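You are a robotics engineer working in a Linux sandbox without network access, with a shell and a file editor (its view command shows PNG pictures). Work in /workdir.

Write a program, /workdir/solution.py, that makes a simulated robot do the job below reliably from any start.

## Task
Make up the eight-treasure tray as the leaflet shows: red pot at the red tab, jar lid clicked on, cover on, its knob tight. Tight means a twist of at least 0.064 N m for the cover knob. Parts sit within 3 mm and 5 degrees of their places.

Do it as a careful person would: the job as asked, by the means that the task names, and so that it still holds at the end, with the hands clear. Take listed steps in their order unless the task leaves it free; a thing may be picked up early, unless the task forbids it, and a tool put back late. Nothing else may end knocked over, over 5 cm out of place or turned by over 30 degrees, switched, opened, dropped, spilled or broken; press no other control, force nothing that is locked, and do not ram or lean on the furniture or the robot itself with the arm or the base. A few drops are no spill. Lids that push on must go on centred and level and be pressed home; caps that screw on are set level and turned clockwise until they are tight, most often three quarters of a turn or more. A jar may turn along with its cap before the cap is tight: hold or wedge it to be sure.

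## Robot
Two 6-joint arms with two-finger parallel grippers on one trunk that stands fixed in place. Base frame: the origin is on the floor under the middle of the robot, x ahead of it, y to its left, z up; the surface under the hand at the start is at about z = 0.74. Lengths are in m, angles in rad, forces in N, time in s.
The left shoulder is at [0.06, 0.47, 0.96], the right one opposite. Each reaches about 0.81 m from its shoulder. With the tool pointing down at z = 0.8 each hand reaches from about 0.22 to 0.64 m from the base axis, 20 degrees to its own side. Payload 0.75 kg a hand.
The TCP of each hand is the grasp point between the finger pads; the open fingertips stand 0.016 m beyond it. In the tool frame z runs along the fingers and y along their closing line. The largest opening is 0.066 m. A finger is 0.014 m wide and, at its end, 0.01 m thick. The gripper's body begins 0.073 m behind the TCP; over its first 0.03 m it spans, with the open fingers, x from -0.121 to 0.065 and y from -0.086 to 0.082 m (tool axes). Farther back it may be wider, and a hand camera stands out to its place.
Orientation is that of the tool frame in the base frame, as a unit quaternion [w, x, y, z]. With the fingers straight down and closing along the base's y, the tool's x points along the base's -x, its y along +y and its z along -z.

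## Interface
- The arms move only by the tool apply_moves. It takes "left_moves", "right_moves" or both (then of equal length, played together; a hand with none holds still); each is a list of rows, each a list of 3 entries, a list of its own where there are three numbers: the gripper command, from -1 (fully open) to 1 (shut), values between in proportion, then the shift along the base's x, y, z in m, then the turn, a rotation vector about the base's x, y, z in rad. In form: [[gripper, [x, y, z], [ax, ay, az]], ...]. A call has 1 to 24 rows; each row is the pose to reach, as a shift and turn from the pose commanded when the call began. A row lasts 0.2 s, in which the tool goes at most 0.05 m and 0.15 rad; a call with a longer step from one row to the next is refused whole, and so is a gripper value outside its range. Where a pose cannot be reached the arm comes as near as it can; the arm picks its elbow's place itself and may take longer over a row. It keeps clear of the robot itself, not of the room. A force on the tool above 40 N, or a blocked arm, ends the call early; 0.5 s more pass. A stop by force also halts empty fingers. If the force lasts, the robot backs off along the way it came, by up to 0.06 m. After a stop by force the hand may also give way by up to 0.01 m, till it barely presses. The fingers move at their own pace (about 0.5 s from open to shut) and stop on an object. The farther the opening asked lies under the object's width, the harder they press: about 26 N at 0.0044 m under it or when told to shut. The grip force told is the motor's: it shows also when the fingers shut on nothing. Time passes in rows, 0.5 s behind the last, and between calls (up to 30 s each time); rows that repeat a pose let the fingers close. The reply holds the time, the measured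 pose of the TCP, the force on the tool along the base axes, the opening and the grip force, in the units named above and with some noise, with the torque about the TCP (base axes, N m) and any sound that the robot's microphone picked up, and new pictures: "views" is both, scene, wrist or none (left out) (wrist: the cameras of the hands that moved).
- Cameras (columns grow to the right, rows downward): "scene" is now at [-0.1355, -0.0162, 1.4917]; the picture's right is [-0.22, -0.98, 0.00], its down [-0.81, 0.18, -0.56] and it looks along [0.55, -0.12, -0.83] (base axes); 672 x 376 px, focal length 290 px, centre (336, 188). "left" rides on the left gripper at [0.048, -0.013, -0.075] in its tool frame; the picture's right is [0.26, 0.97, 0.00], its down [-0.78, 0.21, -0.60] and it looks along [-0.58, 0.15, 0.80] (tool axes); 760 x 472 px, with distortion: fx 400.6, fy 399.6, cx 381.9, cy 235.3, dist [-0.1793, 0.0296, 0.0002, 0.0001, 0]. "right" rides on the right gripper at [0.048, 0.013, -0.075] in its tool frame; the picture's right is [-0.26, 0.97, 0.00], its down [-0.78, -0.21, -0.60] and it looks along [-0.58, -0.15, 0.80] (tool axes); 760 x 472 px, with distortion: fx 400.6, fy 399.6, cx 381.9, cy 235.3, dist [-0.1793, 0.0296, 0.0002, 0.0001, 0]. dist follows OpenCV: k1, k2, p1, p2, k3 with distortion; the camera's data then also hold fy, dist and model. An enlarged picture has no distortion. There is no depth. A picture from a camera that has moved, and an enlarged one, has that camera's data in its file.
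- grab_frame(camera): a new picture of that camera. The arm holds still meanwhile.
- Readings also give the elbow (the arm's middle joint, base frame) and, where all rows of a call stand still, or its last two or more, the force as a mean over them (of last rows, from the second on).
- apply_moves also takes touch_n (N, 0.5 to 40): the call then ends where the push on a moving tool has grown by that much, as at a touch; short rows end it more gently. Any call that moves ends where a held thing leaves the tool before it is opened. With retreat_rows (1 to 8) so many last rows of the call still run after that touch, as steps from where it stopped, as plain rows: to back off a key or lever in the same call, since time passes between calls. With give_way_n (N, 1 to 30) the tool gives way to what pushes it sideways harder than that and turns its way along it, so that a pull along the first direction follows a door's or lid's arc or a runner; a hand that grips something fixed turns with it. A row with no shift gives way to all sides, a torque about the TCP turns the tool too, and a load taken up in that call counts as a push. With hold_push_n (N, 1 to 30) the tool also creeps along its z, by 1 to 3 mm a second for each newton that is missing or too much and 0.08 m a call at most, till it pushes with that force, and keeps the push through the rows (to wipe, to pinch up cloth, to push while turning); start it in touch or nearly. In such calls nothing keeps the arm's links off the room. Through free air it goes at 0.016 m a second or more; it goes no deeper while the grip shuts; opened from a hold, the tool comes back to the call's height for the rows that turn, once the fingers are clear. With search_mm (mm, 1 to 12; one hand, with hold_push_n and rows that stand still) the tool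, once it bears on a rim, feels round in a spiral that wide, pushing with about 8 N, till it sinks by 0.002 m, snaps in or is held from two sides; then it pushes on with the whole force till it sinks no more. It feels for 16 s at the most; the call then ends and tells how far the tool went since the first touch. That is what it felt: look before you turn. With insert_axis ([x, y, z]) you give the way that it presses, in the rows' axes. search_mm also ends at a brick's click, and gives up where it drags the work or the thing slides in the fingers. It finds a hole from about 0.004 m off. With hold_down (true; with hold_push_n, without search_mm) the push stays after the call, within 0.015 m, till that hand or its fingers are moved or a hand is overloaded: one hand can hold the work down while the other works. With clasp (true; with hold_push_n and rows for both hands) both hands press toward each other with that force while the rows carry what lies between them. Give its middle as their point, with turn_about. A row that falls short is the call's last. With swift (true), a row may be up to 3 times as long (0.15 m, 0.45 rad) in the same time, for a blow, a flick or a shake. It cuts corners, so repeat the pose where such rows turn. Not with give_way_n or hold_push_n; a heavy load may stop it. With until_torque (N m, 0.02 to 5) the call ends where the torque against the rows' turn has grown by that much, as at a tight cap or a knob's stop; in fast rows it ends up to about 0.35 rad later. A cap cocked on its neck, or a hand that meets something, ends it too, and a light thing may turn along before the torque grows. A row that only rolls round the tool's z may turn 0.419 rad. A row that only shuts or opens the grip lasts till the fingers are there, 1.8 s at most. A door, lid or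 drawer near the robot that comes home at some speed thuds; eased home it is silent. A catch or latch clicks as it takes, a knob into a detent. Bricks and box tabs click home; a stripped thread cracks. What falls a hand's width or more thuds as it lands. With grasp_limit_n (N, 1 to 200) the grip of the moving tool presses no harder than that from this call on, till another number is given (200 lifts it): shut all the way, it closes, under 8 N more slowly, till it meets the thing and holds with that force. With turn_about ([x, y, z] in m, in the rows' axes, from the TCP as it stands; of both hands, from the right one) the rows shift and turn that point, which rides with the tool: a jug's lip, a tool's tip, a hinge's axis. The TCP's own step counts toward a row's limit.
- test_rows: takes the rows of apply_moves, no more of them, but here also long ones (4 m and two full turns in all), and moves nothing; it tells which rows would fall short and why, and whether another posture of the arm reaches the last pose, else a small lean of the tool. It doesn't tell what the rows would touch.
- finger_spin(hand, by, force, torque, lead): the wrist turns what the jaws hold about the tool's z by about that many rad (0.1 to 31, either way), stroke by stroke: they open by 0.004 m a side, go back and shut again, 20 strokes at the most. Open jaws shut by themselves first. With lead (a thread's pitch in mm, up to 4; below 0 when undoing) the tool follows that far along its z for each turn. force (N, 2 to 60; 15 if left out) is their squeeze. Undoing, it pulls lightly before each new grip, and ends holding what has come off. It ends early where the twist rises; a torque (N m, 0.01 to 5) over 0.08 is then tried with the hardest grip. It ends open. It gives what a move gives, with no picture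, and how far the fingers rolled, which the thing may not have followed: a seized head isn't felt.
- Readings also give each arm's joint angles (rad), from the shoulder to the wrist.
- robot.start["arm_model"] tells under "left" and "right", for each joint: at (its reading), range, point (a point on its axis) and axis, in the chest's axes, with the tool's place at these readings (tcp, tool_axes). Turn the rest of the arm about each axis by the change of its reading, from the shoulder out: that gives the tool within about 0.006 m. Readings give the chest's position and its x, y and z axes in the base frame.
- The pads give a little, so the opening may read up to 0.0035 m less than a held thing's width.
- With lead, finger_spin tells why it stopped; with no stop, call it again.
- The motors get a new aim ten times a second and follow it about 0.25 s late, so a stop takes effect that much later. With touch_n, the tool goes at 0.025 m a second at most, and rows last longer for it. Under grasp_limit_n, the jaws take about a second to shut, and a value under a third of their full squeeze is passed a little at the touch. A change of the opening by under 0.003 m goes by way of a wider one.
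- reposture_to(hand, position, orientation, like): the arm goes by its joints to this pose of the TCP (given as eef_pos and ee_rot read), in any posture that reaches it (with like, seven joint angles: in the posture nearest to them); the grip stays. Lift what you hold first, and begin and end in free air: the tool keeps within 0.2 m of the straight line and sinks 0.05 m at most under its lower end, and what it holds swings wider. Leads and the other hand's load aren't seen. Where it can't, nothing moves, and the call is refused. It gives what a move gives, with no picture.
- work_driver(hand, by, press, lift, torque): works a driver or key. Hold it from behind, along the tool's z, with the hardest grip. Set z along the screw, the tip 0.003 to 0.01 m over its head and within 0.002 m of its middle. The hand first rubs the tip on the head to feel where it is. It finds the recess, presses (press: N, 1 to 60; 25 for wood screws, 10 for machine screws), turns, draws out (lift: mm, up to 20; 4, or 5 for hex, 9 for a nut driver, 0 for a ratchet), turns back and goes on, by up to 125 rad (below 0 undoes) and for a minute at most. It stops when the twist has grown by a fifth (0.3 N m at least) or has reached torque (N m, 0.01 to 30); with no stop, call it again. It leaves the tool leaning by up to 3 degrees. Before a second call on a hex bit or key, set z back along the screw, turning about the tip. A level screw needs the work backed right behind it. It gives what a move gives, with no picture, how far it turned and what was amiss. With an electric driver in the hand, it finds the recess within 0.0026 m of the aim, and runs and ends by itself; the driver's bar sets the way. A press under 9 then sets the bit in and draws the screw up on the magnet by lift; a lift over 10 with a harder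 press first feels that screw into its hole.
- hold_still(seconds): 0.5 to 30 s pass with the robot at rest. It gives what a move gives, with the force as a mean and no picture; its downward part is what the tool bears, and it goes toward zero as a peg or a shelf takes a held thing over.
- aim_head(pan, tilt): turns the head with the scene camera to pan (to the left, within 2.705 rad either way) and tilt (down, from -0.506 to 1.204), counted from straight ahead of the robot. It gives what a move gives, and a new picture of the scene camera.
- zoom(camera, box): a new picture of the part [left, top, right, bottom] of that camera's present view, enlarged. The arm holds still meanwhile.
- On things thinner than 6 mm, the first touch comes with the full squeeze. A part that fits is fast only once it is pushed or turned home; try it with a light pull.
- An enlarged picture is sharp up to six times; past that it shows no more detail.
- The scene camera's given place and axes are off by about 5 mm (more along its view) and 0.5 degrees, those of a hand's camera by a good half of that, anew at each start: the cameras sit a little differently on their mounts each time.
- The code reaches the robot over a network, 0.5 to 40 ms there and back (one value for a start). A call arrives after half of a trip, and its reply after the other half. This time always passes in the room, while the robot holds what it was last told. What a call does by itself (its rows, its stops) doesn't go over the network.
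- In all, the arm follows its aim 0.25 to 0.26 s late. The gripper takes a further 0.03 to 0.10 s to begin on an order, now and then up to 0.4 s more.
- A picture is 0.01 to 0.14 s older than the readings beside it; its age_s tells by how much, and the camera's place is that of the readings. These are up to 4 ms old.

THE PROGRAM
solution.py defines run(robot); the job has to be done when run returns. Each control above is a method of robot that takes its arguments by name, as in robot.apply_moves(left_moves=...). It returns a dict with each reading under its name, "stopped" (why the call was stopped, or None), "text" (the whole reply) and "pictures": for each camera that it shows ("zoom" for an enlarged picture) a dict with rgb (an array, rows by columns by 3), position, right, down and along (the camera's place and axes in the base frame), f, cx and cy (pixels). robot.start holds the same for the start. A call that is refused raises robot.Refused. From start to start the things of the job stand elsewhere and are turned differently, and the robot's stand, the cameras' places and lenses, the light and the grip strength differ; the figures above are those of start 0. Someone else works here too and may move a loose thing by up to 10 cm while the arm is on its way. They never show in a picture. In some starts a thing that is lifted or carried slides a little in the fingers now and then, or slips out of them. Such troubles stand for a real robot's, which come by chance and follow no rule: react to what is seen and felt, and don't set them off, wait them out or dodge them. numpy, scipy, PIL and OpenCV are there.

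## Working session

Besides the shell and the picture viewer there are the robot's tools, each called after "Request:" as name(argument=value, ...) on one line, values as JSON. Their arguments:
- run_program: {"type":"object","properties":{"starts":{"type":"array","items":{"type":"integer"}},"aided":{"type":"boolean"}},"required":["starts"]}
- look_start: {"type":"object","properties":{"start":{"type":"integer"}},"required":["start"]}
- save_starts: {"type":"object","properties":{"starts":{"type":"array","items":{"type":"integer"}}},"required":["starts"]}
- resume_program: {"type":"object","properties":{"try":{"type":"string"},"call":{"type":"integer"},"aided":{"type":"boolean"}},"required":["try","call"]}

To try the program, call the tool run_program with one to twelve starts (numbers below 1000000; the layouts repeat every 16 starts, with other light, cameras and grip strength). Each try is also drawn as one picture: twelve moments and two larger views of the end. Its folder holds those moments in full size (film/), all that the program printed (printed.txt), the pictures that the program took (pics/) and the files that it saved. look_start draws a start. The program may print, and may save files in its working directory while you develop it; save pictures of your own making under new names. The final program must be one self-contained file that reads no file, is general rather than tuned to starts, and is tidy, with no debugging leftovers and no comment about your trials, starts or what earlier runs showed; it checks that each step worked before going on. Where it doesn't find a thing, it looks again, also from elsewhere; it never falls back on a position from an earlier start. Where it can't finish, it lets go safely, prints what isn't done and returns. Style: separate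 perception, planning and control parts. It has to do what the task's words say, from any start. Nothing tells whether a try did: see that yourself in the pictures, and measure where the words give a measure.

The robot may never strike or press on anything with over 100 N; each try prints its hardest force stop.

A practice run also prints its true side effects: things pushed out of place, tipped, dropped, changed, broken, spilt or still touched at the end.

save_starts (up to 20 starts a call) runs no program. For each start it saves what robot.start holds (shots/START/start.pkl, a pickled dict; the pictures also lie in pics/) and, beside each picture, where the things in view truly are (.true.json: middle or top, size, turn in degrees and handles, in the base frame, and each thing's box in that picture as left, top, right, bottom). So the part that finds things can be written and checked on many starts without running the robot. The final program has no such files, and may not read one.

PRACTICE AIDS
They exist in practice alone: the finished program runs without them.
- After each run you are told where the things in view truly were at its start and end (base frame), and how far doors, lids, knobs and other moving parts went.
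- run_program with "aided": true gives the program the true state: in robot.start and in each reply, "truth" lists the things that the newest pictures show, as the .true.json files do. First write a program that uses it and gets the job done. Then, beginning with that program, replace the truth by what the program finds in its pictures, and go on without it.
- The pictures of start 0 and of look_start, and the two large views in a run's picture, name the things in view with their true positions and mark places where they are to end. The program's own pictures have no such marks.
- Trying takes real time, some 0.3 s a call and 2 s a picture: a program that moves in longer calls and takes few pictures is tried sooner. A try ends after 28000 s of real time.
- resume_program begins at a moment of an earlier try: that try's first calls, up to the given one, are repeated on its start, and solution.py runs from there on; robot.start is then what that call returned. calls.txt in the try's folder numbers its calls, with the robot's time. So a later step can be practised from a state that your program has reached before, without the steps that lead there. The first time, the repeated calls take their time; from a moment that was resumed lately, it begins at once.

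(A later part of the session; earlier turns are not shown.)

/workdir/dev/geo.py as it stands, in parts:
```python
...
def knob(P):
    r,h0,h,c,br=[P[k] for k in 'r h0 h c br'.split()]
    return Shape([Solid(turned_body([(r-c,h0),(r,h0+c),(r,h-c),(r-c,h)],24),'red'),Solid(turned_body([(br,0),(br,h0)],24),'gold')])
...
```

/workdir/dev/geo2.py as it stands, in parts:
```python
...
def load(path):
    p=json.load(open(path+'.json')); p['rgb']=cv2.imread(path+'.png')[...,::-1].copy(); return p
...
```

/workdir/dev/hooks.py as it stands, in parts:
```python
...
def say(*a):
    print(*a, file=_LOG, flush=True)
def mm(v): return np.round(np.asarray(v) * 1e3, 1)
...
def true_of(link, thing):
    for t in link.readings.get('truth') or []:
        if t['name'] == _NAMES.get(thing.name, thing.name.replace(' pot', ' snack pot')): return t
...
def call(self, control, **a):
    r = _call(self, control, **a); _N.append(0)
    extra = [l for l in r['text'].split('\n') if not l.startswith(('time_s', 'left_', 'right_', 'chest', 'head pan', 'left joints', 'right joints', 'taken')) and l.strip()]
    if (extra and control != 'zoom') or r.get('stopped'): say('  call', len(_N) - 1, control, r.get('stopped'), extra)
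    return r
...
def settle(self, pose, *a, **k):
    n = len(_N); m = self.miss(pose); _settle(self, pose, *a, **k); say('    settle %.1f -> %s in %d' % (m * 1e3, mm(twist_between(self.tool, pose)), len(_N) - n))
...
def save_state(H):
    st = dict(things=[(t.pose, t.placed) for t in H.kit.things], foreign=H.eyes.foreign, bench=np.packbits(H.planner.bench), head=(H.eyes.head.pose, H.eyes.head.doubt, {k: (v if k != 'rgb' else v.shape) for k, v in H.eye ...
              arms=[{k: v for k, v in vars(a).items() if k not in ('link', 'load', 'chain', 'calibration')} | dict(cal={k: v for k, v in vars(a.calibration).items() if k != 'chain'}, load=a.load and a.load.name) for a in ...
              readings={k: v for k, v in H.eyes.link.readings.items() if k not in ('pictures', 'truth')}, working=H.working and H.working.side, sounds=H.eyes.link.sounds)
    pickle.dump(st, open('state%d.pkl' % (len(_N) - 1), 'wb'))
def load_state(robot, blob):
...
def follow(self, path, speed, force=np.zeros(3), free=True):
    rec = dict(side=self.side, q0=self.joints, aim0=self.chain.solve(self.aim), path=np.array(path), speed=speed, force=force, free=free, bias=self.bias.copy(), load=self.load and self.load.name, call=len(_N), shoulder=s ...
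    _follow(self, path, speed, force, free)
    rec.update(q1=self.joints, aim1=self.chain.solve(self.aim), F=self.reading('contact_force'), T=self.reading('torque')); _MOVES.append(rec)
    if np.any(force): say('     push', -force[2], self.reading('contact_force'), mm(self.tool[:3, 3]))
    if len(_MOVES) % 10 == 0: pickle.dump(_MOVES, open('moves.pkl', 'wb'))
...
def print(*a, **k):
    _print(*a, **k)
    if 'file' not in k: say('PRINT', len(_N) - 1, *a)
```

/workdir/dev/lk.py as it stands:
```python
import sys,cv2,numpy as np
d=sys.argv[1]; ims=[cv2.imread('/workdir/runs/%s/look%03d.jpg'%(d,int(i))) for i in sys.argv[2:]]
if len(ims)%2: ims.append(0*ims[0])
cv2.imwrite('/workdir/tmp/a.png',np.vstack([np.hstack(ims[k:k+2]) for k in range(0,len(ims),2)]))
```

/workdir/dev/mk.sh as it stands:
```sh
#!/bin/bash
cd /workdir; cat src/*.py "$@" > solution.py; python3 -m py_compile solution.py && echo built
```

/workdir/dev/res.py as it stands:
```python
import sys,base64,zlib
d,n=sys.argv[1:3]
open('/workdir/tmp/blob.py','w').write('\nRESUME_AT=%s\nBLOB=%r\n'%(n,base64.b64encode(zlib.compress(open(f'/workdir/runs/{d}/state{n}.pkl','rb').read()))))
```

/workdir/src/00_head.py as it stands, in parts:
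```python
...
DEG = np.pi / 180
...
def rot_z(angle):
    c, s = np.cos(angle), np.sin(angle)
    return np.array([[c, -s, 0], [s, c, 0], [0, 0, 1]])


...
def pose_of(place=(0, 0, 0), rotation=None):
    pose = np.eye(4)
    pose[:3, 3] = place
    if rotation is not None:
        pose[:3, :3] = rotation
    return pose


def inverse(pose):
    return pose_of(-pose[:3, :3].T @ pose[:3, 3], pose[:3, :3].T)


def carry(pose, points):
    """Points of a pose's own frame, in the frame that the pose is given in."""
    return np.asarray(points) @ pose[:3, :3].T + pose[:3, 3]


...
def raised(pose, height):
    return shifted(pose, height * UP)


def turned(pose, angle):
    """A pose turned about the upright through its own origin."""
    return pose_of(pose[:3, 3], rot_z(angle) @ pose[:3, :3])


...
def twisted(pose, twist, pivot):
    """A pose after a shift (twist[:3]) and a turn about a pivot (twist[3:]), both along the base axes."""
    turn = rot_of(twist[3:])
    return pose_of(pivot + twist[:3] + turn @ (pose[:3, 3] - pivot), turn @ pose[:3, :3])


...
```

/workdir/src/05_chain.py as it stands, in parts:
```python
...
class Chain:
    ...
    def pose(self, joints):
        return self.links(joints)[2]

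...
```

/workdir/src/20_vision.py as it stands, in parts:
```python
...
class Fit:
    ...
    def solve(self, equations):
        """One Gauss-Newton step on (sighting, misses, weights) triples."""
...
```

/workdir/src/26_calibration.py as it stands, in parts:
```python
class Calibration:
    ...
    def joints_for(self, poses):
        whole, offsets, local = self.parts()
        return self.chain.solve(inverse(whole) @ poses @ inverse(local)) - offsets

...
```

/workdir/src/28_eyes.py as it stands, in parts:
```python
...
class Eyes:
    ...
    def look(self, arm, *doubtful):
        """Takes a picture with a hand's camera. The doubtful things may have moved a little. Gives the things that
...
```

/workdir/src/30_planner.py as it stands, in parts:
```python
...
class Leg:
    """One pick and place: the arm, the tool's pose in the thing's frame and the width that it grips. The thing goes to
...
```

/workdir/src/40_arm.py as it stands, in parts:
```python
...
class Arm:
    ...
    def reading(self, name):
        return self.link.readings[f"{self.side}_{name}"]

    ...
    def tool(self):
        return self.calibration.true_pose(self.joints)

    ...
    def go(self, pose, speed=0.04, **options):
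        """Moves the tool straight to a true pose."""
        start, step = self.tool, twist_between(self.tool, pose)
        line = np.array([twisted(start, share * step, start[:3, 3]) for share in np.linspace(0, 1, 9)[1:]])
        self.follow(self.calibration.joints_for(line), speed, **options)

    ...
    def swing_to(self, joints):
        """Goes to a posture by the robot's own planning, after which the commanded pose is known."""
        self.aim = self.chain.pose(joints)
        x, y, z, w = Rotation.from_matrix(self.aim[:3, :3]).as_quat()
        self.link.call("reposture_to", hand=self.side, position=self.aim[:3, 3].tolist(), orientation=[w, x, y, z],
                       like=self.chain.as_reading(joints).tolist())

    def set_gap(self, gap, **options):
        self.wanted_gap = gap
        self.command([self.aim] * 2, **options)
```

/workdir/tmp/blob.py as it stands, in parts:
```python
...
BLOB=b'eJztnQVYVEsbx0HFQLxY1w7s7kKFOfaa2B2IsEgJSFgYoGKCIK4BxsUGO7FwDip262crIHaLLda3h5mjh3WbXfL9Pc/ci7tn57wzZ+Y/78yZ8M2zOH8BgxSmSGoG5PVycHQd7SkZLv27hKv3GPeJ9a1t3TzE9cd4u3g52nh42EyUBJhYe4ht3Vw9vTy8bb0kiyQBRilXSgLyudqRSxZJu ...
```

```bash
cd /workdir && ls runs/016_start11/state*.pkl | sed 's/.*state//' | sort -n | tail -4; tail -4 runs/016_start11/calls.txt; cat > dev/x9.py <<'EOF'
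def run(robot):
    job=load_state(robot,BLOB); kit=job.kit; H=job.hands; P=job.planner; knob=kit.knob; link=job.link
    arm=H.working
    grips,widths=P.grips(knob.handle)
    base=grips[3,5]; lo,hi=-45*DEG,45*DEG
    def tr(th):
        t=true_of(link,th); return (t['centre'],t['yaw'],t['foot_top_z'][0]) if t else None
    leg=Leg(knob,arm,pose_of(rotation=rot_z(hi))@base,0.029)
    arm.go(raised(arm.tool,0.05),0.05)
    arm.swing_to(arm.calibration.joints_for(raised(knob.pose@leg.grip,0.06))); arm.bias*=0
    arm.go(raised(knob.pose@leg.grip,0.025))
    job.eyes.look(arm,knob)
    arm.go(knob.pose@leg.grip,0.03)
    for stroke,F in enumerate([4,4,4,4,4,4,6,9]):
        job.eyes.look(arm,knob)
        arm.settle(knob.pose@leg.grip,0.001,2)
        save_state(H)
        arm.set_gap(0.0,grasp_limit_n=F)
        start=arm.tool
        say('stroke',stroke,'[%d]'%(len(_N)-1),'F',F,'gap',arm.gap,arm.reading('grasp_force'))
        centre=carry(start,inverse(leg.grip)[:3,3])
        for turn in np.arange(15*DEG,hi-lo+1e-6,15*DEG):
            goal=twisted(start,np.r_[0,0,-0.00016*turn,0,0,-turn],centre)
            arm.go(goal,0.08,free=False)
            lag=arm.chain.solve(arm.aim)-arm.joints
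            Ts=[arm.reading('torque')@arm.tool[:3,2]]
            for _ in range(3): link.call('hold_still',seconds=0.5); Ts.append(arm.reading('torque')@arm.tool[:3,2])
            link.call('grab_frame',camera=arm.side)
            say('  %.0f'%(turn/DEG),'lag',mm(lag[3:]),'T',mm(Ts),'knob',tr(knob),'tray',tr(kit.tray)[1],'cov',tr(kit.cover)[1:])
            if abs(tr(kit.tray)[1]+90)>12: return
        arm.set_gap(leg.gap)
        back=np.array([turned(knob.pose,-turn)@leg.grip for turn in np.linspace(hi-lo,0,31)])
        arm.follow(arm.calibration.joints_for(back),0.2)
EOF
```

```text
514.pkl
522.pkl
531.pkl
538.pkl
540 939.9 s apply_moves
541 939.9 s grab_frame
542 941.0 s apply_moves
543 941.9 s apply_moves
```

```bash
cd /workdir && python3 dev/res.py 016_start11 531 && dev/mk.sh dev/hooks.py tmp/blob.py dev/x9.py
```

```text
built
```

Request:
resume_program(try="016_start11", call=531, aided=true)

```text
start 11: the program ran to its end; ended at 1253 s after 287 calls; force stops 0; side effects: none; picture: runs/017_start11/film.png
truly, at the start (base frame, m): lacquer tray middle [0.505, -0.125, 0.755], turned -90.0 degrees; red snack pot middle [0.324, -0.223, 0.765], turned -95.0 degrees; teal snack pot middle [0.441, -0.349, 0.765], turned -72.0 degrees; orange snack pot middle [0.33, 0.246, 0.765], turned -161.0 degrees; purple snack pot middle [0.32, 0.005, 0.765], turned -90.0 degrees; yellow snack pot middle [0.565, -0.331, 0.765], turned -75.0 degrees; blue snack pot middle [0.322, -0.114, 0.765], turned -95.0 degrees; pink snack pot middle [0.326, -0.375, 0.765], turned -94.0 degrees; green snack pot middle [0.324, 0.121, 0.765], turned -85.0 degrees; seed jar middle [0.334, -0.48, 0.763], turned -111.0 degrees; tray cover middle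 [0.521, 0.15, 0.767], turned -90.0 degrees; jar lid middle [0.463, -0.478, 0.746], turned -164.0 degrees; cover knob middle [0.588, -0.463, 0.753], turned -97.0 degrees; side board middle [0.47, -0.67, 0.795], turned -90.0 degrees; label rail middle [0.428, -0.67, 0.771], turned -90.0 degrees; cone shelf middle [0.331, -0.67, 0.757], turned -90.0 degrees
truly, at the end (base frame, m): lacquer tray middle [0.502, -0.126, 0.755], turned -91.0 degrees; red snack pot middle [0.44, -0.125, 0.771], turned -91.0 degrees; teal snack pot middle [0.46, -0.175, 0.771], turned -46.0 degrees; orange snack pot middle [0.509, -0.197, 0.771], turned -1.0 degrees; purple snack pot middle [0.559, -0.177, 0.771], turned 44.0 degrees; yellow snack pot middle [0.582, -0.127, 0.771], turned 89.0 degrees; blue snack pot middle [0.561, -0.078, 0.771], turned 134.0 degrees; pink snack pot middle [0.511, -0.057, 0.771], turned 179.0 degrees; green snack pot middle [0.462, -0.076, 0.771], turned -136.0 degrees; seed jar middle [0.51, -0.126, 0.769], turned 158.0 degrees; tray cover middle [0.51, -0.126, 0.789], turned -47.0 degrees; jar lid middle [0.51, -0.126, 0.793], turned 177.0 degrees; cover knob middle [0.51, -0.126, 0.82], turned -97.0 degrees; leaflet middle [0.748, -0.105, 0.873], turned -90.0 degrees; express label middle [0.437, 0.48, 0.815], turned -90.0 degrees; gift box right inner wall middle [0.314, 0.536, 0.741], turned to 0.0 degrees (shut 90.0, open 0.0)
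truly, parts that move: gift box right inner wall turns from 90 (shut) to 0 (open) degrees: 0 at the start, 0 to 0 on the way, 0 at the end
```

```bash
cd /workdir && grep -v -E "look0|settle" runs/017_start11/dev.txt | cut -c1-200
```

```text
stroke 0 [538] F 4 gap 0.0286 5.8
  15 lag [ 0.5 -2.5 10.3] T [-156.3 -134.5  -75.1 -105.8] knob ([0.512, -0.126, 0.82], -87.0, 0.807) tray -91.0 cov (-46.0, 0.762)
  30 lag [ 0.  -6.1  8.1] T [-90.7 -75.6 -72.6 -99.7] knob ([0.512, -0.126, 0.82], -97.0, 0.807) tray -91.0 cov (-47.0, 0.762)
  45 lag [-1.9  1.3  6.1] T [-67.6 -50.2 -68.9 -78.4] knob ([0.512, -0.126, 0.82], -97.0, 0.807) tray -91.0 cov (-47.0, 0.762)
  60 lag [-0.5 -1.9 11.1] T [-99.1 -61.9 -91.8 -60.9] knob ([0.512, -0.126, 0.82], -97.0, 0.807) tray -91.0 cov (-47.0, 0.762)
  75 lag [-3.4  1.2  7.7] T [ -51.9  -50.7 -107.1  -31.4] knob ([0.512, -0.126, 0.82], -97.0, 0.807) tray -91.0 cov (-46.0, 0.762)
  90 lag [-3.2 -9.  10.6] T [-119.6  -91.   -32.8  -77.5] knob ([0.512, -0.126, 0.82], -97.0, 0.807) tray -91.0 cov (-46.0, 0.762)
stroke 1 [572] F 4 gap 0.0289 4.9
  15 lag [ 4.1 -3.1  6.3] T [-74.1 -86.8 -73.8 -48. ] knob ([0.512, -0.126, 0.82], -97.0, 0.807) tray -91.0 cov (-47.0, 0.762)
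  30 lag [ -3.9 -12.5  10. ] T [-78.2 -84.2 -35.2 -77. ] knob ([0.512, -0.126, 0.82], -97.0, 0.807) tray -91.0 cov (-47.0, 0.762)
  45 lag [-1.2 -2.7 12.2] T [-48.3 -90.8 -57.6 -35.9] knob ([0.512, -0.126, 0.82], -97.0, 0.807) tray -91.0 cov (-47.0, 0.762)
  60 lag [-2.7 -7.3 15.3] T [-84.1 -86.7 -84.7 -83.1] knob ([0.512, -0.126, 0.82], -97.0, 0.807) tray -91.0 cov (-47.0, 0.762)
  75 lag [-1.4 -1.6  6.5] T [-59.1 -86.6 -77.6 -25.9] knob ([0.512, -0.126, 0.82], -97.0, 0.807) tray -91.0 cov (-47.0, 0.762)
  90 lag [0.1 0.1 9.3] T [-84.  -85.1 -44.3 -51.6] knob ([0.512, -0.126, 0.82], -97.0, 0.807) tray -91.0 cov (-47.0, 0.762)
stroke 2 [608] F 4 gap 0.0288 6.0
  15 lag [ 3.1 -3.1  8.9] T [-81.4 -70.9 -40.5 -69.2] knob ([0.512, -0.126, 0.82], -97.0, 0.807) tray -91.0 cov (-47.0, 0.762)
  30 lag [-0.2 -7.8  6.6] T [-36.  -74.3 -45.6 -55.5] knob ([0.512, -0.126, 0.82], -97.0, 0.807) tray -91.0 cov (-47.0, 0.762)
  45 lag [-1.1 -4.4  6.9] T [-90.3 -59.2 -17.5 -27.4] knob ([0.512, -0.126, 0.82], -97.0, 0.807) tray -91.0 cov (-47.0, 0.762)
  60 lag [-2.   2.3  5.1] T [-77.7 -70.2 -86.  -27.9] knob ([0.512, -0.126, 0.82], -97.0, 0.807) tray -91.0 cov (-47.0, 0.762)
  75 lag [ 2.8 -2.4  5.4] T [-48.3 -67.4 -48.9 -89.6] knob ([0.512, -0.126, 0.82], -97.0, 0.807) tray -91.0 cov (-47.0, 0.762)
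  90 lag [-3.4 -6.6 14.4] T [-116.1  -84.6  -83.7  -93.7] knob ([0.512, -0.126, 0.82], -97.0, 0.807) tray -91.0 cov (-47.0, 0.762)
stroke 3 [644] F 4 gap 0.0291 5.0
  15 lag [ 1.  -1.4  8.7] T [-74.  -51.7 -53.7 -34.6] knob ([0.512, -0.126, 0.82], -97.0, 0.807) tray -91.0 cov (-47.0, 0.762)
  30 lag [3.6 0.8 5.2] T [-61.8 -73.6 -33.7 -47.6] knob ([0.512, -0.126, 0.82], -97.0, 0.807) tray -91.0 cov (-47.0, 0.762)
  45 lag [ 1.5 -6.   6. ] T [-75.3 -49.5 -18.  -57.9] knob ([0.512, -0.126, 0.82], -97.0, 0.807) tray -91.0 cov (-47.0, 0.762)
  60 lag [-0.4 -4.1  4.9] T [-38.2 -48.8 -48.4  -9.1] knob ([0.512, -0.126, 0.82], -97.0, 0.807) tray -91.0 cov (-47.0, 0.762)
  75 lag [-2.3 -2.1 13.4] T [-49.6 -12.3 -71.3 -29.7] knob ([0.512, -0.126, 0.82], -97.0, 0.807) tray -91.0 cov (-47.0, 0.762)
  90 lag [-4.8 -9.8  8.9] T [-23.3  -5.3  11.2 -18.6] knob ([0.512, -0.126, 0.82], -97.0, 0.807) tray -91.0 cov (-47.0, 0.762)
stroke 4 [680] F 4 gap 0.0292 5.1
  15 lag [ 1.3 -5.5  8.5] T [-65.5 -47.7 -36.1 -55.1] knob ([0.512, -0.126, 0.82], -97.0, 0.807) tray -91.0 cov (-47.0, 0.762)
  30 lag [-3.5 -2.6  9.8] T [-73.4 -55.3 -84.8 -47.3] knob ([0.512, -0.126, 0.82], -97.0, 0.807) tray -91.0 cov (-47.0, 0.762)
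  45 lag [-3.6 -1.9  9.1] T [-56.4 -60.5  -8.3  -7.7] knob ([0.512, -0.126, 0.82], -97.0, 0.807) tray -91.0 cov (-47.0, 0.762)
  60 lag [-3.6 -8.9  9. ] T [-59.4 -28.5 -25.7 -27.1] knob ([0.512, -0.126, 0.82], -97.0, 0.807) tray -91.0 cov (-47.0, 0.762)
  75 lag [-0.1  0.1  5. ] T [-17.2  -9.3 -36.2 -49.2] knob ([0.512, -0.126, 0.82], -97.0, 0.807) tray -91.0 cov (-47.0, 0.762)
  90 lag [-1.2 -6.3  8.7] T [-51.4 -59.1 -64.1 -38.2] knob ([0.512, -0.126, 0.82], -97.0, 0.807) tray -91.0 cov (-47.0, 0.762)
stroke 5 [716] F 4 gap 0.0289 5.6
  15 lag [ 1.4 -4.8  4.9] T [-42.  -23.6 -56.3 -99.6] knob ([0.512, -0.126, 0.82], -97.0, 0.807) tray -91.0 cov (-47.0, 0.762)
  30 lag [1.9 2.4 3.4] T [-84.3 -67.8 -87.3 -25.4] knob ([0.512, -0.126, 0.82], -97.0, 0.807) tray -91.0 cov (-47.0, 0.762)
  45 lag [ -2.3 -10.4   8.2] T [-38.7 -50.6 -88.4 -46.9] knob ([0.512, -0.126, 0.82], -97.0, 0.807) tray -91.0 cov (-47.0, 0.762)
  60 lag [ 2.4 -6.   6.8] T [-69.2 -41.2 -52.4 -41.2] knob ([0.511, -0.126, 0.82], -97.0, 0.807) tray -91.0 cov (-46.0, 0.762)
  75 lag [ 0.9 -6.   7.3] T [-86.5 -68.4 -71.  -38.7] knob ([0.511, -0.126, 0.82], -97.0, 0.807) tray -91.0 cov (-46.0, 0.762)
  90 lag [ 1.9 -3.   9.2] T [ -78.7 -106.6  -79.7  -78.7] knob ([0.511, -0.126, 0.82], -97.0, 0.807) tray -91.0 cov (-46.0, 0.762)
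stroke 6 [751] F 6 gap 0.0291 7.0
  15 lag [ 0.4 -2.1  9.8] T [-63.  -82.  -55.3 -56.6] knob ([0.511, -0.126, 0.82], -97.0, 0.807) tray -91.0 cov (-47.0, 0.762)
  30 lag [ 1.   1.4 14.5] T [-135.6  -84.4 -110.   -76.6] knob ([0.511, -0.126, 0.82], -97.0, 0.807) tray -91.0 cov (-47.0, 0.762)
  45 lag [ 0.4 -8.8  9.2] T [-75.7 -45.7 -52.4 -48.1] knob ([0.511, -0.126, 0.82], -97.0, 0.807) tray -91.0 cov (-47.0, 0.762)
  60 lag [ 2.1 -5.2  9.4] T [-124.9  -53.9  -73.8  -49. ] knob ([0.511, -0.126, 0.82], -97.0, 0.807) tray -91.0 cov (-47.0, 0.762)
  75 lag [ 0.4 -8.   5.6] T [-105.5  -84.6 -113.8  -41.8] knob ([0.511, -0.126, 0.82], -97.0, 0.807) tray -91.0 cov (-47.0, 0.762)
  90 lag [-0.6 -7.3 13.2] T [-156.  -117.  -128.7 -137.7] knob ([0.511, -0.126, 0.82], -97.0, 0.807) tray -91.0 cov (-47.0, 0.762)
stroke 7 [786] F 9 gap 0.0288 8.7
  15 lag [-0.5  6.5 13.9] T [ -96.5 -122.9  -77.4 -103.8] knob ([0.51, -0.127, 0.82], -97.0, 0.807) tray -91.0 cov (-47.0, 0.762)
  30 lag [-0.2 -3.9 12.5] T [-196.3 -177.  -160.9 -184.7] knob ([0.511, -0.126, 0.82], -97.0, 0.807) tray -91.0 cov (-47.0, 0.762)
  45 lag [-0.2 -3.8 12.3] T [-130.   -88.2  -99.5  -91.4] knob ([0.51, -0.127, 0.82], -97.0, 0.807) tray -91.0 cov (-47.0, 0.762)
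  60 lag [ 1.7 -2.2  8.8] T [-206.  -176.6 -155.8 -135.2] knob ([0.51, -0.126, 0.82], -97.0, 0.807) tray -91.0 cov (-47.0, 0.762)
  75 lag [-1.7 -6.4 16.1] T [-181.6 -119.4  -73.6  -66.2] knob ([0.51, -0.126, 0.82], -97.0, 0.807) tray -91.0 cov (-47.0, 0.762)
  90 lag [-0.7 -5.8 11.7] T [-198.3 -148.8 -188.6 -108.2] knob ([0.51, -0.126, 0.82], -97.0, 0.807) tray -91.0 cov (-47.0, 0.762)
```

```bash
cd /workdir && ls runs/017_start11/state*.pkl | sed 's/.*state//' | sort -n | tail -2; cat > dev/x9.py <<'EOF'
def run(robot):
    job=load_state(robot,BLOB); kit=job.kit; H=job.hands; P=job.planner; knob=kit.knob; link=job.link
    arm=H.working
    grips,widths=P.grips(knob.handle)
    base=grips[3,5]; lo,hi=5*DEG,45*DEG
    def tr(th):
        t=true_of(link,th); return (t['centre'],t['yaw'],t['foot_top_z'][0]) if t else None
    leg=Leg(knob,arm,pose_of(rotation=rot_z(hi))@base,0.029)
    say([t for t in link.readings['truth'] if 'knob' in t['name']])
    for stroke,(F,sense) in enumerate([(4,-1),(6,-1),(9,-1),(12,1),(16,1),(22,1),(200,1),(6,-1),(9,-1),(12,-1),(16,-1),(200,-1)]):
        job.eyes.look(arm,knob)
        arm.settle(knob.pose@leg.grip,0.001,2)
        arm.set_gap(0.0,grasp_limit_n=F)
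        start=arm.tool
        say('stroke',stroke,'[%d]'%(len(_N)-1),'F',F,'gap',arm.gap,arm.reading('grasp_force'))
        centre=carry(start,inverse(leg.grip)[:3,3])
        y0=tr(kit.tray)[1]
        for turn in np.arange(1,5)*5*DEG*sense:
            goal=twisted(start,np.r_[0,0,0,0,0,-turn],centre)
            arm.go(goal,0.08,free=False)
            lag=arm.chain.solve(arm.aim)-arm.joints
            Ts=[arm.reading('torque')@arm.tool[:3,2]]
            for _ in range(5): link.call('hold_still',seconds=0.5); Ts.append(arm.reading('torque')@arm.tool[:3,2])
            link.call('grab_frame',camera=arm.side)
            say('  %.0f'%(turn/DEG),'lag',mm(lag[3:]),'T',mm(np.mean(Ts)),mm(Ts),'knob',tr(knob),'tray',tr(kit.tray)[1],'cov',tr(kit.cover)[1:])
            if abs(tr(kit.tray)[1]-y0)>4: break
        arm.set_gap(leg.gap)
        arm.go(start,0.2)
EOF
```

```text
750.pkl
785.pkl
```

```bash
cd /workdir && python3 dev/res.py 017_start11 785 && dev/mk.sh dev/hooks.py tmp/blob.py dev/x9.py
```

```text
built
```

Request:
resume_program(try="017_start11", call=785, aided=true)

```text
start 11: the program ran to its end; ended at 1589 s after 375 calls; force stops 0; side effects: none; picture: runs/018_start11/film.png
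truly, at the start (base frame, m): lacquer tray middle [0.505, -0.125, 0.755], turned -90.0 degrees; red snack pot middle [0.324, -0.223, 0.765], turned -95.0 degrees; teal snack pot middle [0.441, -0.349, 0.765], turned -72.0 degrees; orange snack pot middle [0.33, 0.246, 0.765], turned -161.0 degrees; purple snack pot middle [0.32, 0.005, 0.765], turned -90.0 degrees; yellow snack pot middle [0.565, -0.331, 0.765], turned -75.0 degrees; blue snack pot middle [0.322, -0.114, 0.765], turned -95.0 degrees; pink snack pot middle [0.326, -0.375, 0.765], turned -94.0 degrees; green snack pot middle [0.324, 0.121, 0.765], turned -85.0 degrees; seed jar middle [0.334, -0.48, 0.763], turned -111.0 degrees; tray cover middle [0.521, 0.15, 0.767], turned -90.0 degrees; jar lid middle [0.463, -0.478, 0.746], turned -164.0 degrees; cover knob middle [0.588, -0.463, 0.753], turned -97.0 degrees; side board middle [0.47, -0.67, 0.795], turned -90.0 degrees; label rail middle [0.428, -0.67, 0.771], turned -90.0 degrees; cone shelf middle [0.331, -0.67, 0.757], turned -90.0 degrees
truly, at the end (base frame, m): lacquer tray middle [0.498, -0.124, 0.755], turned -99.0 degrees; red snack pot middle [0.438, -0.115, 0.771], turned -98.0 degrees; teal snack pot middle [0.45, -0.167, 0.771], turned -54.0 degrees; orange snack pot middle [0.496, -0.196, 0.771], turned -8.0 degrees; purple snack pot middle [0.548, -0.182, 0.771], turned 37.0 degrees; yellow snack pot middle [0.577, -0.136, 0.771], turned 81.0 degrees; blue snack pot middle [0.563, -0.084, 0.771], turned 126.0 degrees; pink snack pot middle [0.517, -0.057, 0.771], turned 171.0 degrees; green snack pot middle [0.465, -0.07, 0.771], turned -144.0 degrees; seed jar middle [0.506, -0.126, 0.769], turned 150.0 degrees; tray cover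 middle [0.507, -0.126, 0.789], turned -53.0 degrees; jar lid middle [0.506, -0.125, 0.793], turned 170.0 degrees; cover knob middle [0.507, -0.126, 0.82], turned -36.0 degrees; leaflet middle [0.748, -0.105, 0.873], turned -90.0 degrees; express label middle [0.437, 0.48, 0.815], turned -90.0 degrees; gift box right inner wall middle [0.314, 0.536, 0.741], turned to 0.0 degrees (shut 90.0, open 0.0)
truly, parts that move: gift box right inner wall turns from 90 (shut) to 0 (open) degrees: 0 at the start, 0 to 0 on the way, 0 at the end
```

```bash
cd /workdir && grep -v -E "look0|settle" runs/018_start11/dev.txt | cut -c1-400 | sed -E 's/\[ *-?[0-9.]+( +-?[0-9.]+){5} *\]//'
```

```text
[{'name': 'cover knob', 'centre': [0.511, -0.126, 0.82], 'size': [0.03, 0.03, 0.026], 'yaw': -97.0, 'tilt': 0, 'foot_top_z': [0.807, 0.833]}]
stroke 0 [787] F 4 gap 0.0292 3.5
  -5 lag [ 1.1 -1.3 -2. ] T 33.8  knob ([0.511, -0.126, 0.82], -97.0, 0.807) tray -91.0 cov (-47.0, 0.762)
  -10 lag [  0.3  -6.8 -11. ] T 118.3  knob ([0.511, -0.126, 0.82], -96.0, 0.807) tray -91.0 cov (-46.0, 0.762)
  -15 lag [-0.2 -1.3 -5.6] T 102.4  knob ([0.511, -0.126, 0.82], -95.0, 0.807) tray -91.0 cov (-46.0, 0.762)
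  -20 lag [ 1.2 -6.6 -7.7] T 102.2  knob ([0.512, -0.126, 0.82], -95.0, 0.807) tray -91.0 cov (-45.0, 0.762)
stroke 1 [819] F 6 gap 0.0289 7.8
  -5 lag [ 2.  -8.6 -9.1] T 65.7  knob ([0.511, -0.126, 0.82], -94.0, 0.807) tray -91.0 cov (-45.0, 0.762)
  -10 lag [  4.1  -2.3 -11.5] T 110.5  knob ([0.511, -0.126, 0.82], -94.0, 0.807) tray -91.0 cov (-45.0, 0.762)
  -15 lag [-0.9 -0.1 -6.4] T 146.6  knob ([0.511, -0.126, 0.82], -91.0, 0.807) tray -91.0 cov (-45.0, 0.762)
  -20 lag [ -2.8  -2.9 -13.8] T 158.7  knob ([0.511, -0.126, 0.82], -86.0, 0.807) tray -91.0 cov (-45.0, 0.762)
stroke 2 [851] F 9 gap 0.0291 5.9
  -5 lag [-0.7 -1.4 -5.6] T 71.6  knob ([0.511, -0.126, 0.82], -86.0, 0.807) tray -91.0 cov (-45.0, 0.762)
  -10 lag [ -1.1  -0.8 -11.5] T 122.5  knob ([0.511, -0.126, 0.82], -86.0, 0.807) tray -91.0 cov (-45.0, 0.762)
  -15 lag [  1.5 -12.5 -10.9] T 87.8  knob ([0.511, -0.126, 0.82], -86.0, 0.807) tray -91.0 cov (-45.0, 0.762)
  -20 lag [ -0.   -6.6 -10.9] T 126.5  knob ([0.511, -0.126, 0.82], -84.0, 0.807) tray -91.0 cov (-45.0, 0.762)
stroke 3 [885] F 12 gap 0.0291 9.5
  5 lag [ 4.4 -4.1  5.4] T -78.7  knob ([0.51, -0.126, 0.82], -89.0, 0.807) tray -91.0 cov (-45.0, 0.762)
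  10 lag [  1.6 -10.    7. ] T -118.5  knob ([0.51, -0.126, 0.82], -93.0, 0.807) tray -91.0 cov (-46.0, 0.762)
  15 lag [0.8 0.2 9.1] T -89.7  knob ([0.51, -0.126, 0.82], -96.0, 0.807) tray -91.0 cov (-46.0, 0.762)
  20 lag [ 5.  -5.1 -0.4] T -6.3  knob ([0.511, -0.126, 0.82], -96.0, 0.807) tray -91.0 cov (-46.0, 0.762)
stroke 4 [917] F 16 gap 0.0286 14.0
  5 lag [ 0.7  0.5 17.8] T -231.0  knob ([0.511, -0.126, 0.82], -97.0, 0.807) tray -91.0 cov (-47.0, 0.762)
  10 lag [ 3.9 -3.8 12.2] T -197.0  knob ([0.51, -0.126, 0.82], -97.0, 0.807) tray -91.0 cov (-47.0, 0.762)
  15 lag [ 0.8 -4.1 15.9] T -176.3  knob ([0.51, -0.126, 0.82], -97.0, 0.807) tray -91.0 cov (-47.0, 0.762)
  20 lag [ 0.9 -5.6  9.1] T -79.9  knob ([0.51, -0.126, 0.82], -97.0, 0.807) tray -91.0 cov (-47.0, 0.762)
stroke 5 [949] F 22 gap 0.0283 19.9
  5 lag [  1.2 -10.   21.3] T -370.6  knob ([0.51, -0.126, 0.82], -98.0, 0.807) tray -91.0 cov (-47.0, 0.762)
  10 lag [ 3.  -2.  21.2] T -342.5  knob ([0.51, -0.126, 0.82], -98.0, 0.807) tray -91.0 cov (-47.0, 0.762)
  15 lag [ 2.9  3.3 13.6] T -254.8  knob ([0.51, -0.126, 0.82], -98.0, 0.807) tray -91.0 cov (-47.0, 0.762)
  20 lag [-0.5  5.6 11.5] T -158.4  knob ([0.51, -0.126, 0.82], -98.0, 0.807) tray -91.0 cov (-47.0, 0.762)
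stroke 6 [981] F 200 gap 0.0279 33.4
  5 lag [ 3.   3.3 18.8] T -240.3  knob ([0.508, -0.126, 0.821], -101.0, 0.808) tray -95.0 cov (-51.0, 0.762)
  10 lag [  1.5 -10.   25.4] T -486.9  knob ([0.509, -0.125, 0.821], -105.0, 0.808) tray -99.0 cov (-55.0, 0.762)
stroke 7 [1000] F 6 gap 0.029 5.5
  -5 lag [ 2.  -5.9 -3.6] T 32.3  knob ([0.508, -0.125, 0.82], -104.0, 0.807) tray -99.0 cov (-54.0, 0.762)
  -10 lag [  4.7  -7.5 -13.8] T 95.2  knob ([0.509, -0.125, 0.82], -103.0, 0.807) tray -99.0 cov (-53.0, 0.762)
  -15 lag [-1.5 -2.  -7.7] T 125.0  knob ([0.509, -0.125, 0.82], -102.0, 0.807) tray -99.0 cov (-53.0, 0.762)
  -20 lag [ 0.1 -0.3 -8. ] T 154.7  knob ([0.509, -0.125, 0.82], -100.0, 0.807) tray -99.0 cov (-53.0, 0.762)
stroke 8 [1032] F 9 gap 0.0292 8.3
  -5 lag [  3.8  -5.4 -16.2] T 77.2  knob ([0.509, -0.125, 0.82], -100.0, 0.807) tray -99.0 cov (-53.0, 0.762)
  -10 lag [ 2.8 -0.8 -8.6] T 38.0  knob ([0.508, -0.125, 0.82], -100.0, 0.807) tray -99.0 cov (-53.0, 0.762)
  -15 lag [  2.    2.8 -13.7] T 93.0  knob ([0.509, -0.125, 0.82], -99.0, 0.807) tray -99.0 cov (-53.0, 0.762)
  -20 lag [  3.8   2.1 -14.3] T 140.6  knob ([0.509, -0.125, 0.82], -94.0, 0.807) tray -99.0 cov (-53.0, 0.762)
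stroke 9 [1064] F 12 gap 0.0291 9.8
  -5 lag [  0.1  -5.6 -11. ] T 119.4  knob ([0.508, -0.126, 0.82], -90.0, 0.807) tray -99.0 cov (-53.0, 0.762)
  -10 lag [-2.7 -4.6 -4.1] T 78.7  knob ([0.508, -0.126, 0.82], -85.0, 0.807) tray -99.0 cov (-53.0, 0.762)
  -15 lag [-3.  -4.4 -2.8] T 80.0  knob ([0.508, -0.126, 0.82], -80.0, 0.807) tray -99.0 cov (-53.0, 0.762)
  -20 lag [ 0.3 -4.6 -4.1] T 36.8  knob ([0.508, -0.126, 0.82], -75.0, 0.807) tray -99.0 cov (-53.0, 0.762)
stroke 10 [1096] F 16 gap 0.0286 14.2
  -5 lag [ 3.6 -1.7 -5.1] T 10.0  knob ([0.508, -0.126, 0.82], -72.0, 0.807) tray -99.0 cov (-53.0, 0.762)
  -10 lag [ 1.9 -0.8 -5.6] T 36.2  knob ([0.508, -0.126, 0.82], -67.0, 0.807) tray -99.0 cov (-53.0, 0.762)
  -15 lag [-1.8  3.5 -2.7] T 27.6  knob ([0.508, -0.126, 0.82], -62.0, 0.807) tray -99.0 cov (-53.0, 0.762)
  -20 lag [-0.3 -1.  -8.2] T 69.2  knob ([0.508, -0.126, 0.82], -57.0, 0.807) tray -99.0 cov (-53.0, 0.762)
stroke 11 [1130] F 200 gap 0.028 32.7
  -5 lag [ 2.4  6.4 -7.3] T 44.9  knob ([0.506, -0.126, 0.82], -52.0, 0.807) tray -99.0 cov (-54.0, 0.762)
  -10 lag [ 2.9 -3.9 -8.4] T 24.5  knob ([0.506, -0.126, 0.82], -47.0, 0.807) tray -99.0 cov (-54.0, 0.762)
  -15 lag [ 3.5 -7.1 -9.1] T 33.8  knob ([0.506, -0.126, 0.82], -42.0, 0.807) tray -99.0 cov (-54.0, 0.762)
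  -20 lag [  2.  -10.4  -9.2] T 91.2  knob ([0.507, -0.126, 0.82], -36.0, 0.807) tray -99.0 cov (-53.0, 0.762)
```

```bash
cd /workdir && sed -n 104,118p runs/014_start9/dev.txt | cut -c1-220; echo; sed -n 66,100p runs/014_start4/dev.txt | cut -c1-220; python3 dev/lk.py 014_start9 32 33
```

```text
      teal pot est [467.    8.6   6. ] [-0.   0.  44.7] true ([0.482, 0.007, 0.771], -45.0, 0, [0.746, 0.797])
[153] take 
[153] reach orange pot left lean 45 
  look032 t=263 left corr [-1.6  0.7  1.4] [ 0.2  0.2 -0. ] sd [1.1 1.7 0.5] cov:251/278 AMISS ['orange pot'] 0.7s
  glance [] 2.5s
PRINT 157 the orange pot is not where it should be
[163] take 
[163] reach orange pot left lean 45 
  look033 t=281 left corr [ 0.5 -1.1 -0.4] [-0.  -0.2  0.3] sd [0.7 0.8 0.2] ora:181/187 cov:271/295  0.5s
  glance [] 1.8s
  look034 t=285 left corr [ 0.1 -0.1 -0.9] [ 0.  -0.1  0. ] sd [0.9 0.9 0.1] ora:99/114 cov:206/215  0.5s
    settle 3.3 -> [-0.1 -0.2  0.8 -2.   2.9  2.5] in 1
    settle 1.0 -> [-1.   0.2  0.1  3.4  1.4 -4.9] in 0
  look035 t=289 left corr [-0.   0.1  0.3] [ 0.1  0.1 -0.1] sd [0.9 1.  0.4] ora:107/133 cov:148/176  0.4s
    take done gap 25.2 F [-2.5, 0.6, 1.3] 

      seed jar est [578.9  88.6   6. ] [ 0.   0.  57.7] true ([0.571, 0.09, 0.769], -107.0, 0, [0.746, 0.793])
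[106] take 
[106] reach jar lid right lean 15 [410.  48.   0.] [ 0.  0. 75.]
  look023 t=195 right corr [0.1 0.9 1.1] [0.1 0.1 0.2] sd [0.9 0.9 0.6] yel:63/63 lid:48/48 kno:45/46  0.4s
  glance [] 0.5s
  look024 t=198 right corr [-0.1  0.1 -0.3] [-0.1  0.  -0. ] sd [0.9 0.8 0.5] yel:41/41 lid:46/48 kno:31/31  0.3s
    settle 3.7 -> [-0.6  0.7 -0.   1.2  1.5  7. ] in 2
    settle 1.7 -> [-0.2 -0.1 -1.4 -0.1  1.5 -2.5] in 1
  look025 t=204 right corr [0.2 0.2 0.3] [-0. -0. -0.] sd [1.  0.9 0.9] yel:19/20 lid:35/36  0.4s
    take done gap 55.2 F [-3.9, -1.3, 0.1] 
      jar lid est [ 620.5 -276.3   -0.3] [-0.1 -0.2 -2.9] true ([0.615, -0.274, 0.746], -89.0, 0, [0.74, 0.752])
  look026 t=212 right corr [ 0.6 -0.4 -0.7] [-0.  -0.  -0.3] sd [0.6 0.6 0.3] tra:204/214 red:64/65 cov:379/460 lid:34/36  0.6s
[126] let_go 
  look027 t=220 right corr [ 0.2 -0.1 -0.7] [ 0.  -0.1  0.1] sd [0.5 0.5 0.2] tra:201/250 red:105/108 tea:41/67 pur:56/56 yel:13/14 cov:419/539 lid:48/48  1.8s
    let_go done gap 66.0 F [3.2, 4.3, -0.9] rel [ 1.5 -1.4 -0. ] [-0.   0.   2.3]
      jar lid est [411.7  49.1  -0. ] [-0.   0.  77.3] true ([0.404, 0.05, 0.746], -11.0, 0, [0.74, 0.752])
[130] take 
[130] reach jar lid left lean 20 
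  look028 t=234 left corr [0.1 0.9 0.5] [ 0.2 -0.1 -0. ] sd [0.5 0.6 0.3] tra:203/237 red:44/83 tea:241/249 pur:45/76 yel:206/226 lid:46/48 kno:52/59  1.7s
  glance [] 2.0s
  look029 t=239 left corr [ 0.2 -0.3 -0.5] [ 0. -0.  0.] sd [0.6 0.6 0.3] tra:123/162 red:41/69 tea:232/251 yel:183/225 lid:40/43 kno:23/31  1.1s
    settle 4.6 -> [-0.8 -0.4 -1.1 -1.2  2.2 -0.4] in 1
    settle 4.4 -> [-3.1  3.6 -8.8 12.4 16.6  5. ] in 2
PRINT 142 the fingers did not get round the jar lid
[149] take 
[149] reach jar lid left lean 20 
  look030 t=265 left corr [-0.1  0.3  0.9] [-0.1  0.2  0. ] sd [0.6 0.7 0.6] tra:48/76 red:121/125 tea:70/70 lid:42/48  1.1s
  glance [] 0.6s
  look031 t=269 left corr [ 0.4  0.6 -0.1] [ 0.1 -0.1 -0. ] sd [0.7 0.7 0.3] tra:21/27 red:91/95 lid:41/48  0.3s
    settle 1.5 -> [ 0.2 -0.4  1.  -1.4  2.   0.5] in 1
    settle 3.8 -> [ 0.6 -0.1 -0.5 -1.2 -3.2  1.4] in 2
  look032 t=275 left corr [-0.2  0.1 -0.2] [0.1 0.  0.1] sd [0.6 0.8 0.4] tra:8/18 red:81/90 lid:32/35  0.4s
    take done gap 55.6 F [-1.6, 1.1, 3.0] 
      jar lid est [413.4  50.3  -0.5] [ 0.  -0.2 81.9] true ([0.405, 0.049, 0.746], -11.0, 0, [0.74, 0.752])
  look033 t=282 left corr [-0.3 -1.2 -1.1] [-0.3  0.1 -0. ] sd [1.  0.9 0.2] tra:119/129 tea:21/22 yel:35/51 lid:26/35  0.7s
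```

View /workdir/tmp/a.png

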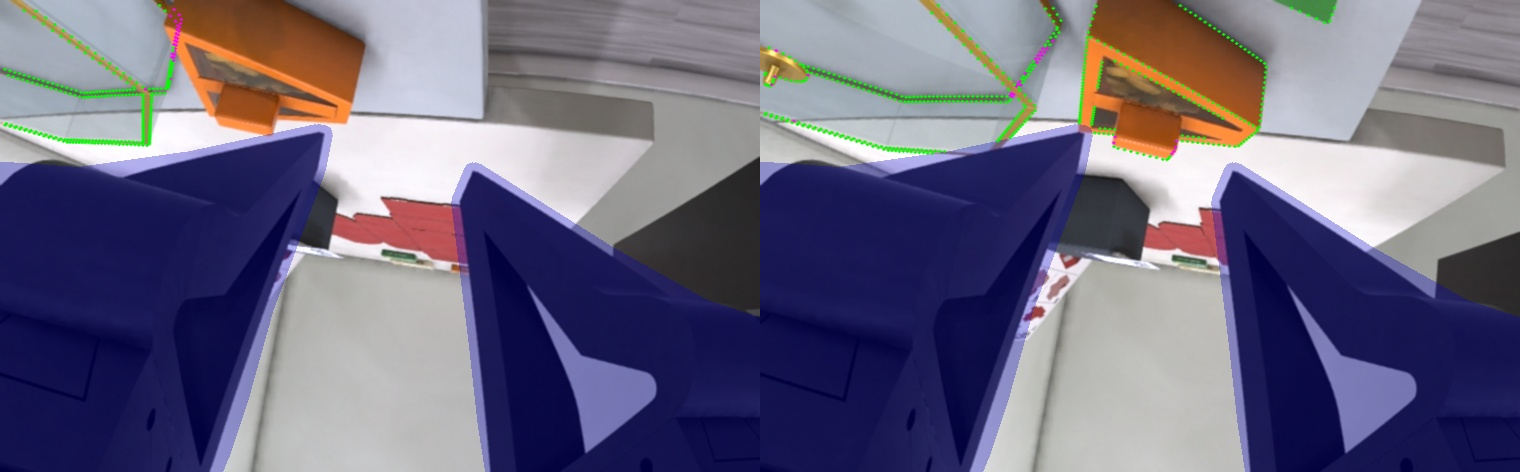

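```bash
cd /workdir && python3 dev/lk.py 014_start4 28 29 30 31; python3 - <<'EOF'
import pickle,numpy as np
np.set_printoptions(precision=3,suppress=True,linewidth=200)
M=pickle.load(open('/workdir/runs/014_start4/moves.pkl','rb'))
for m in M:
    if 136<=m['call']<=143: print(m['call'],m['q0'],m['path'][-1],m['q1'],m['F'],m['T'])
for n in (28,29,30):
    st=pickle.load(open('/workdir/runs/014_start4/look%03d.pkl'%n,'rb'))
    print([(t['name'][:6],t['centre'][:2],t['yaw']) for t in st['truth'] if 'pot' in t['name'] or 'lid' in t['name']])
EOF
```

```text
137 [-0.956  0.539  1.678  0.22   0.604 -0.241] [-0.94   0.706  1.51   0.196  0.597 -0.206] [-0.937  0.705  1.507  0.194  0.603 -0.204] [-1.8, 3.3, 1.0] [0.04, 0.0, 0.0]
139 [-0.937  0.705  1.507  0.194  0.603 -0.204] [-0.954  0.718  1.503  0.261  0.605 -0.363] [-0.953  0.716  1.502  0.264  0.608 -0.365] [-1.5, 2.7, 1.1] [-0.04, -0.05, -0.01]
140 [-0.953  0.716  1.502  0.264  0.608 -0.365] [-0.954  0.756  1.502  0.271  0.568 -0.375] [-0.955  0.739  1.502  0.279  0.573 -0.384] [-4.9, 5.5, 13.5] [0.42, -0.34, 0.31]
141 [-0.955  0.739  1.502  0.279  0.573 -0.384] [-0.954  0.756  1.502  0.271  0.568 -0.375] [-0.953  0.741  1.5    0.271  0.563 -0.37 ] [-5.0, 4.6, 14.7] [0.45, -0.37, 0.34]
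142 [-0.953  0.741  1.5    0.271  0.563 -0.37 ] [-0.954  0.756  1.502  0.271  0.568 -0.375] [-0.954  0.742  1.498  0.279  0.566 -0.377] [-0.5, 1.9, 14.7] [0.41, -0.4, 0.1]
[('red sn', [0.395, -0.039], 25.0), ('teal s', [0.558, -0.129], -73.0), ('orange', [0.42, 0.423], -171.0), ('purple', [0.419, 0.195], -94.0), ('yellow', [0.681, -0.153], -71.0), ('blue s', [0.51, 0.45], -74.0), ('pink s', [0.393, -0.232], 21.0), ('green ', [0.429, 0.304], -92.0), ('jar li', [0.404, 0.05], -11.0)]
[('red sn', [0.395, -0.039], 25.0), ('teal s', [0.558, -0.129], -73.0), ('orange', [0.42, 0.423], -171.0), ('purple', [0.419, 0.195], -94.0), ('yellow', [0.681, -0.153], -71.0), ('blue s', [0.51, 0.45], -74.0), ('pink s', [0.393, -0.232], 21.0), ('green ', [0.429, 0.304], -92.0), ('jar li', [0.404, 0.05], -11.0)]
[('red sn', [0.395, -0.039], 25.0), ('teal s', [0.558, -0.129], -73.0), ('orange', [0.42, 0.423], -171.0), ('purple', [0.419, 0.195], -94.0), ('yellow', [0.681, -0.153], -71.0), ('blue s', [0.51, 0.45], -74.0), ('pink s', [0.393, -0.232], 21.0), ('green ', [0.429, 0.304], -92.0), ('jar li', [0.404, 0.05], -11.0)]
```

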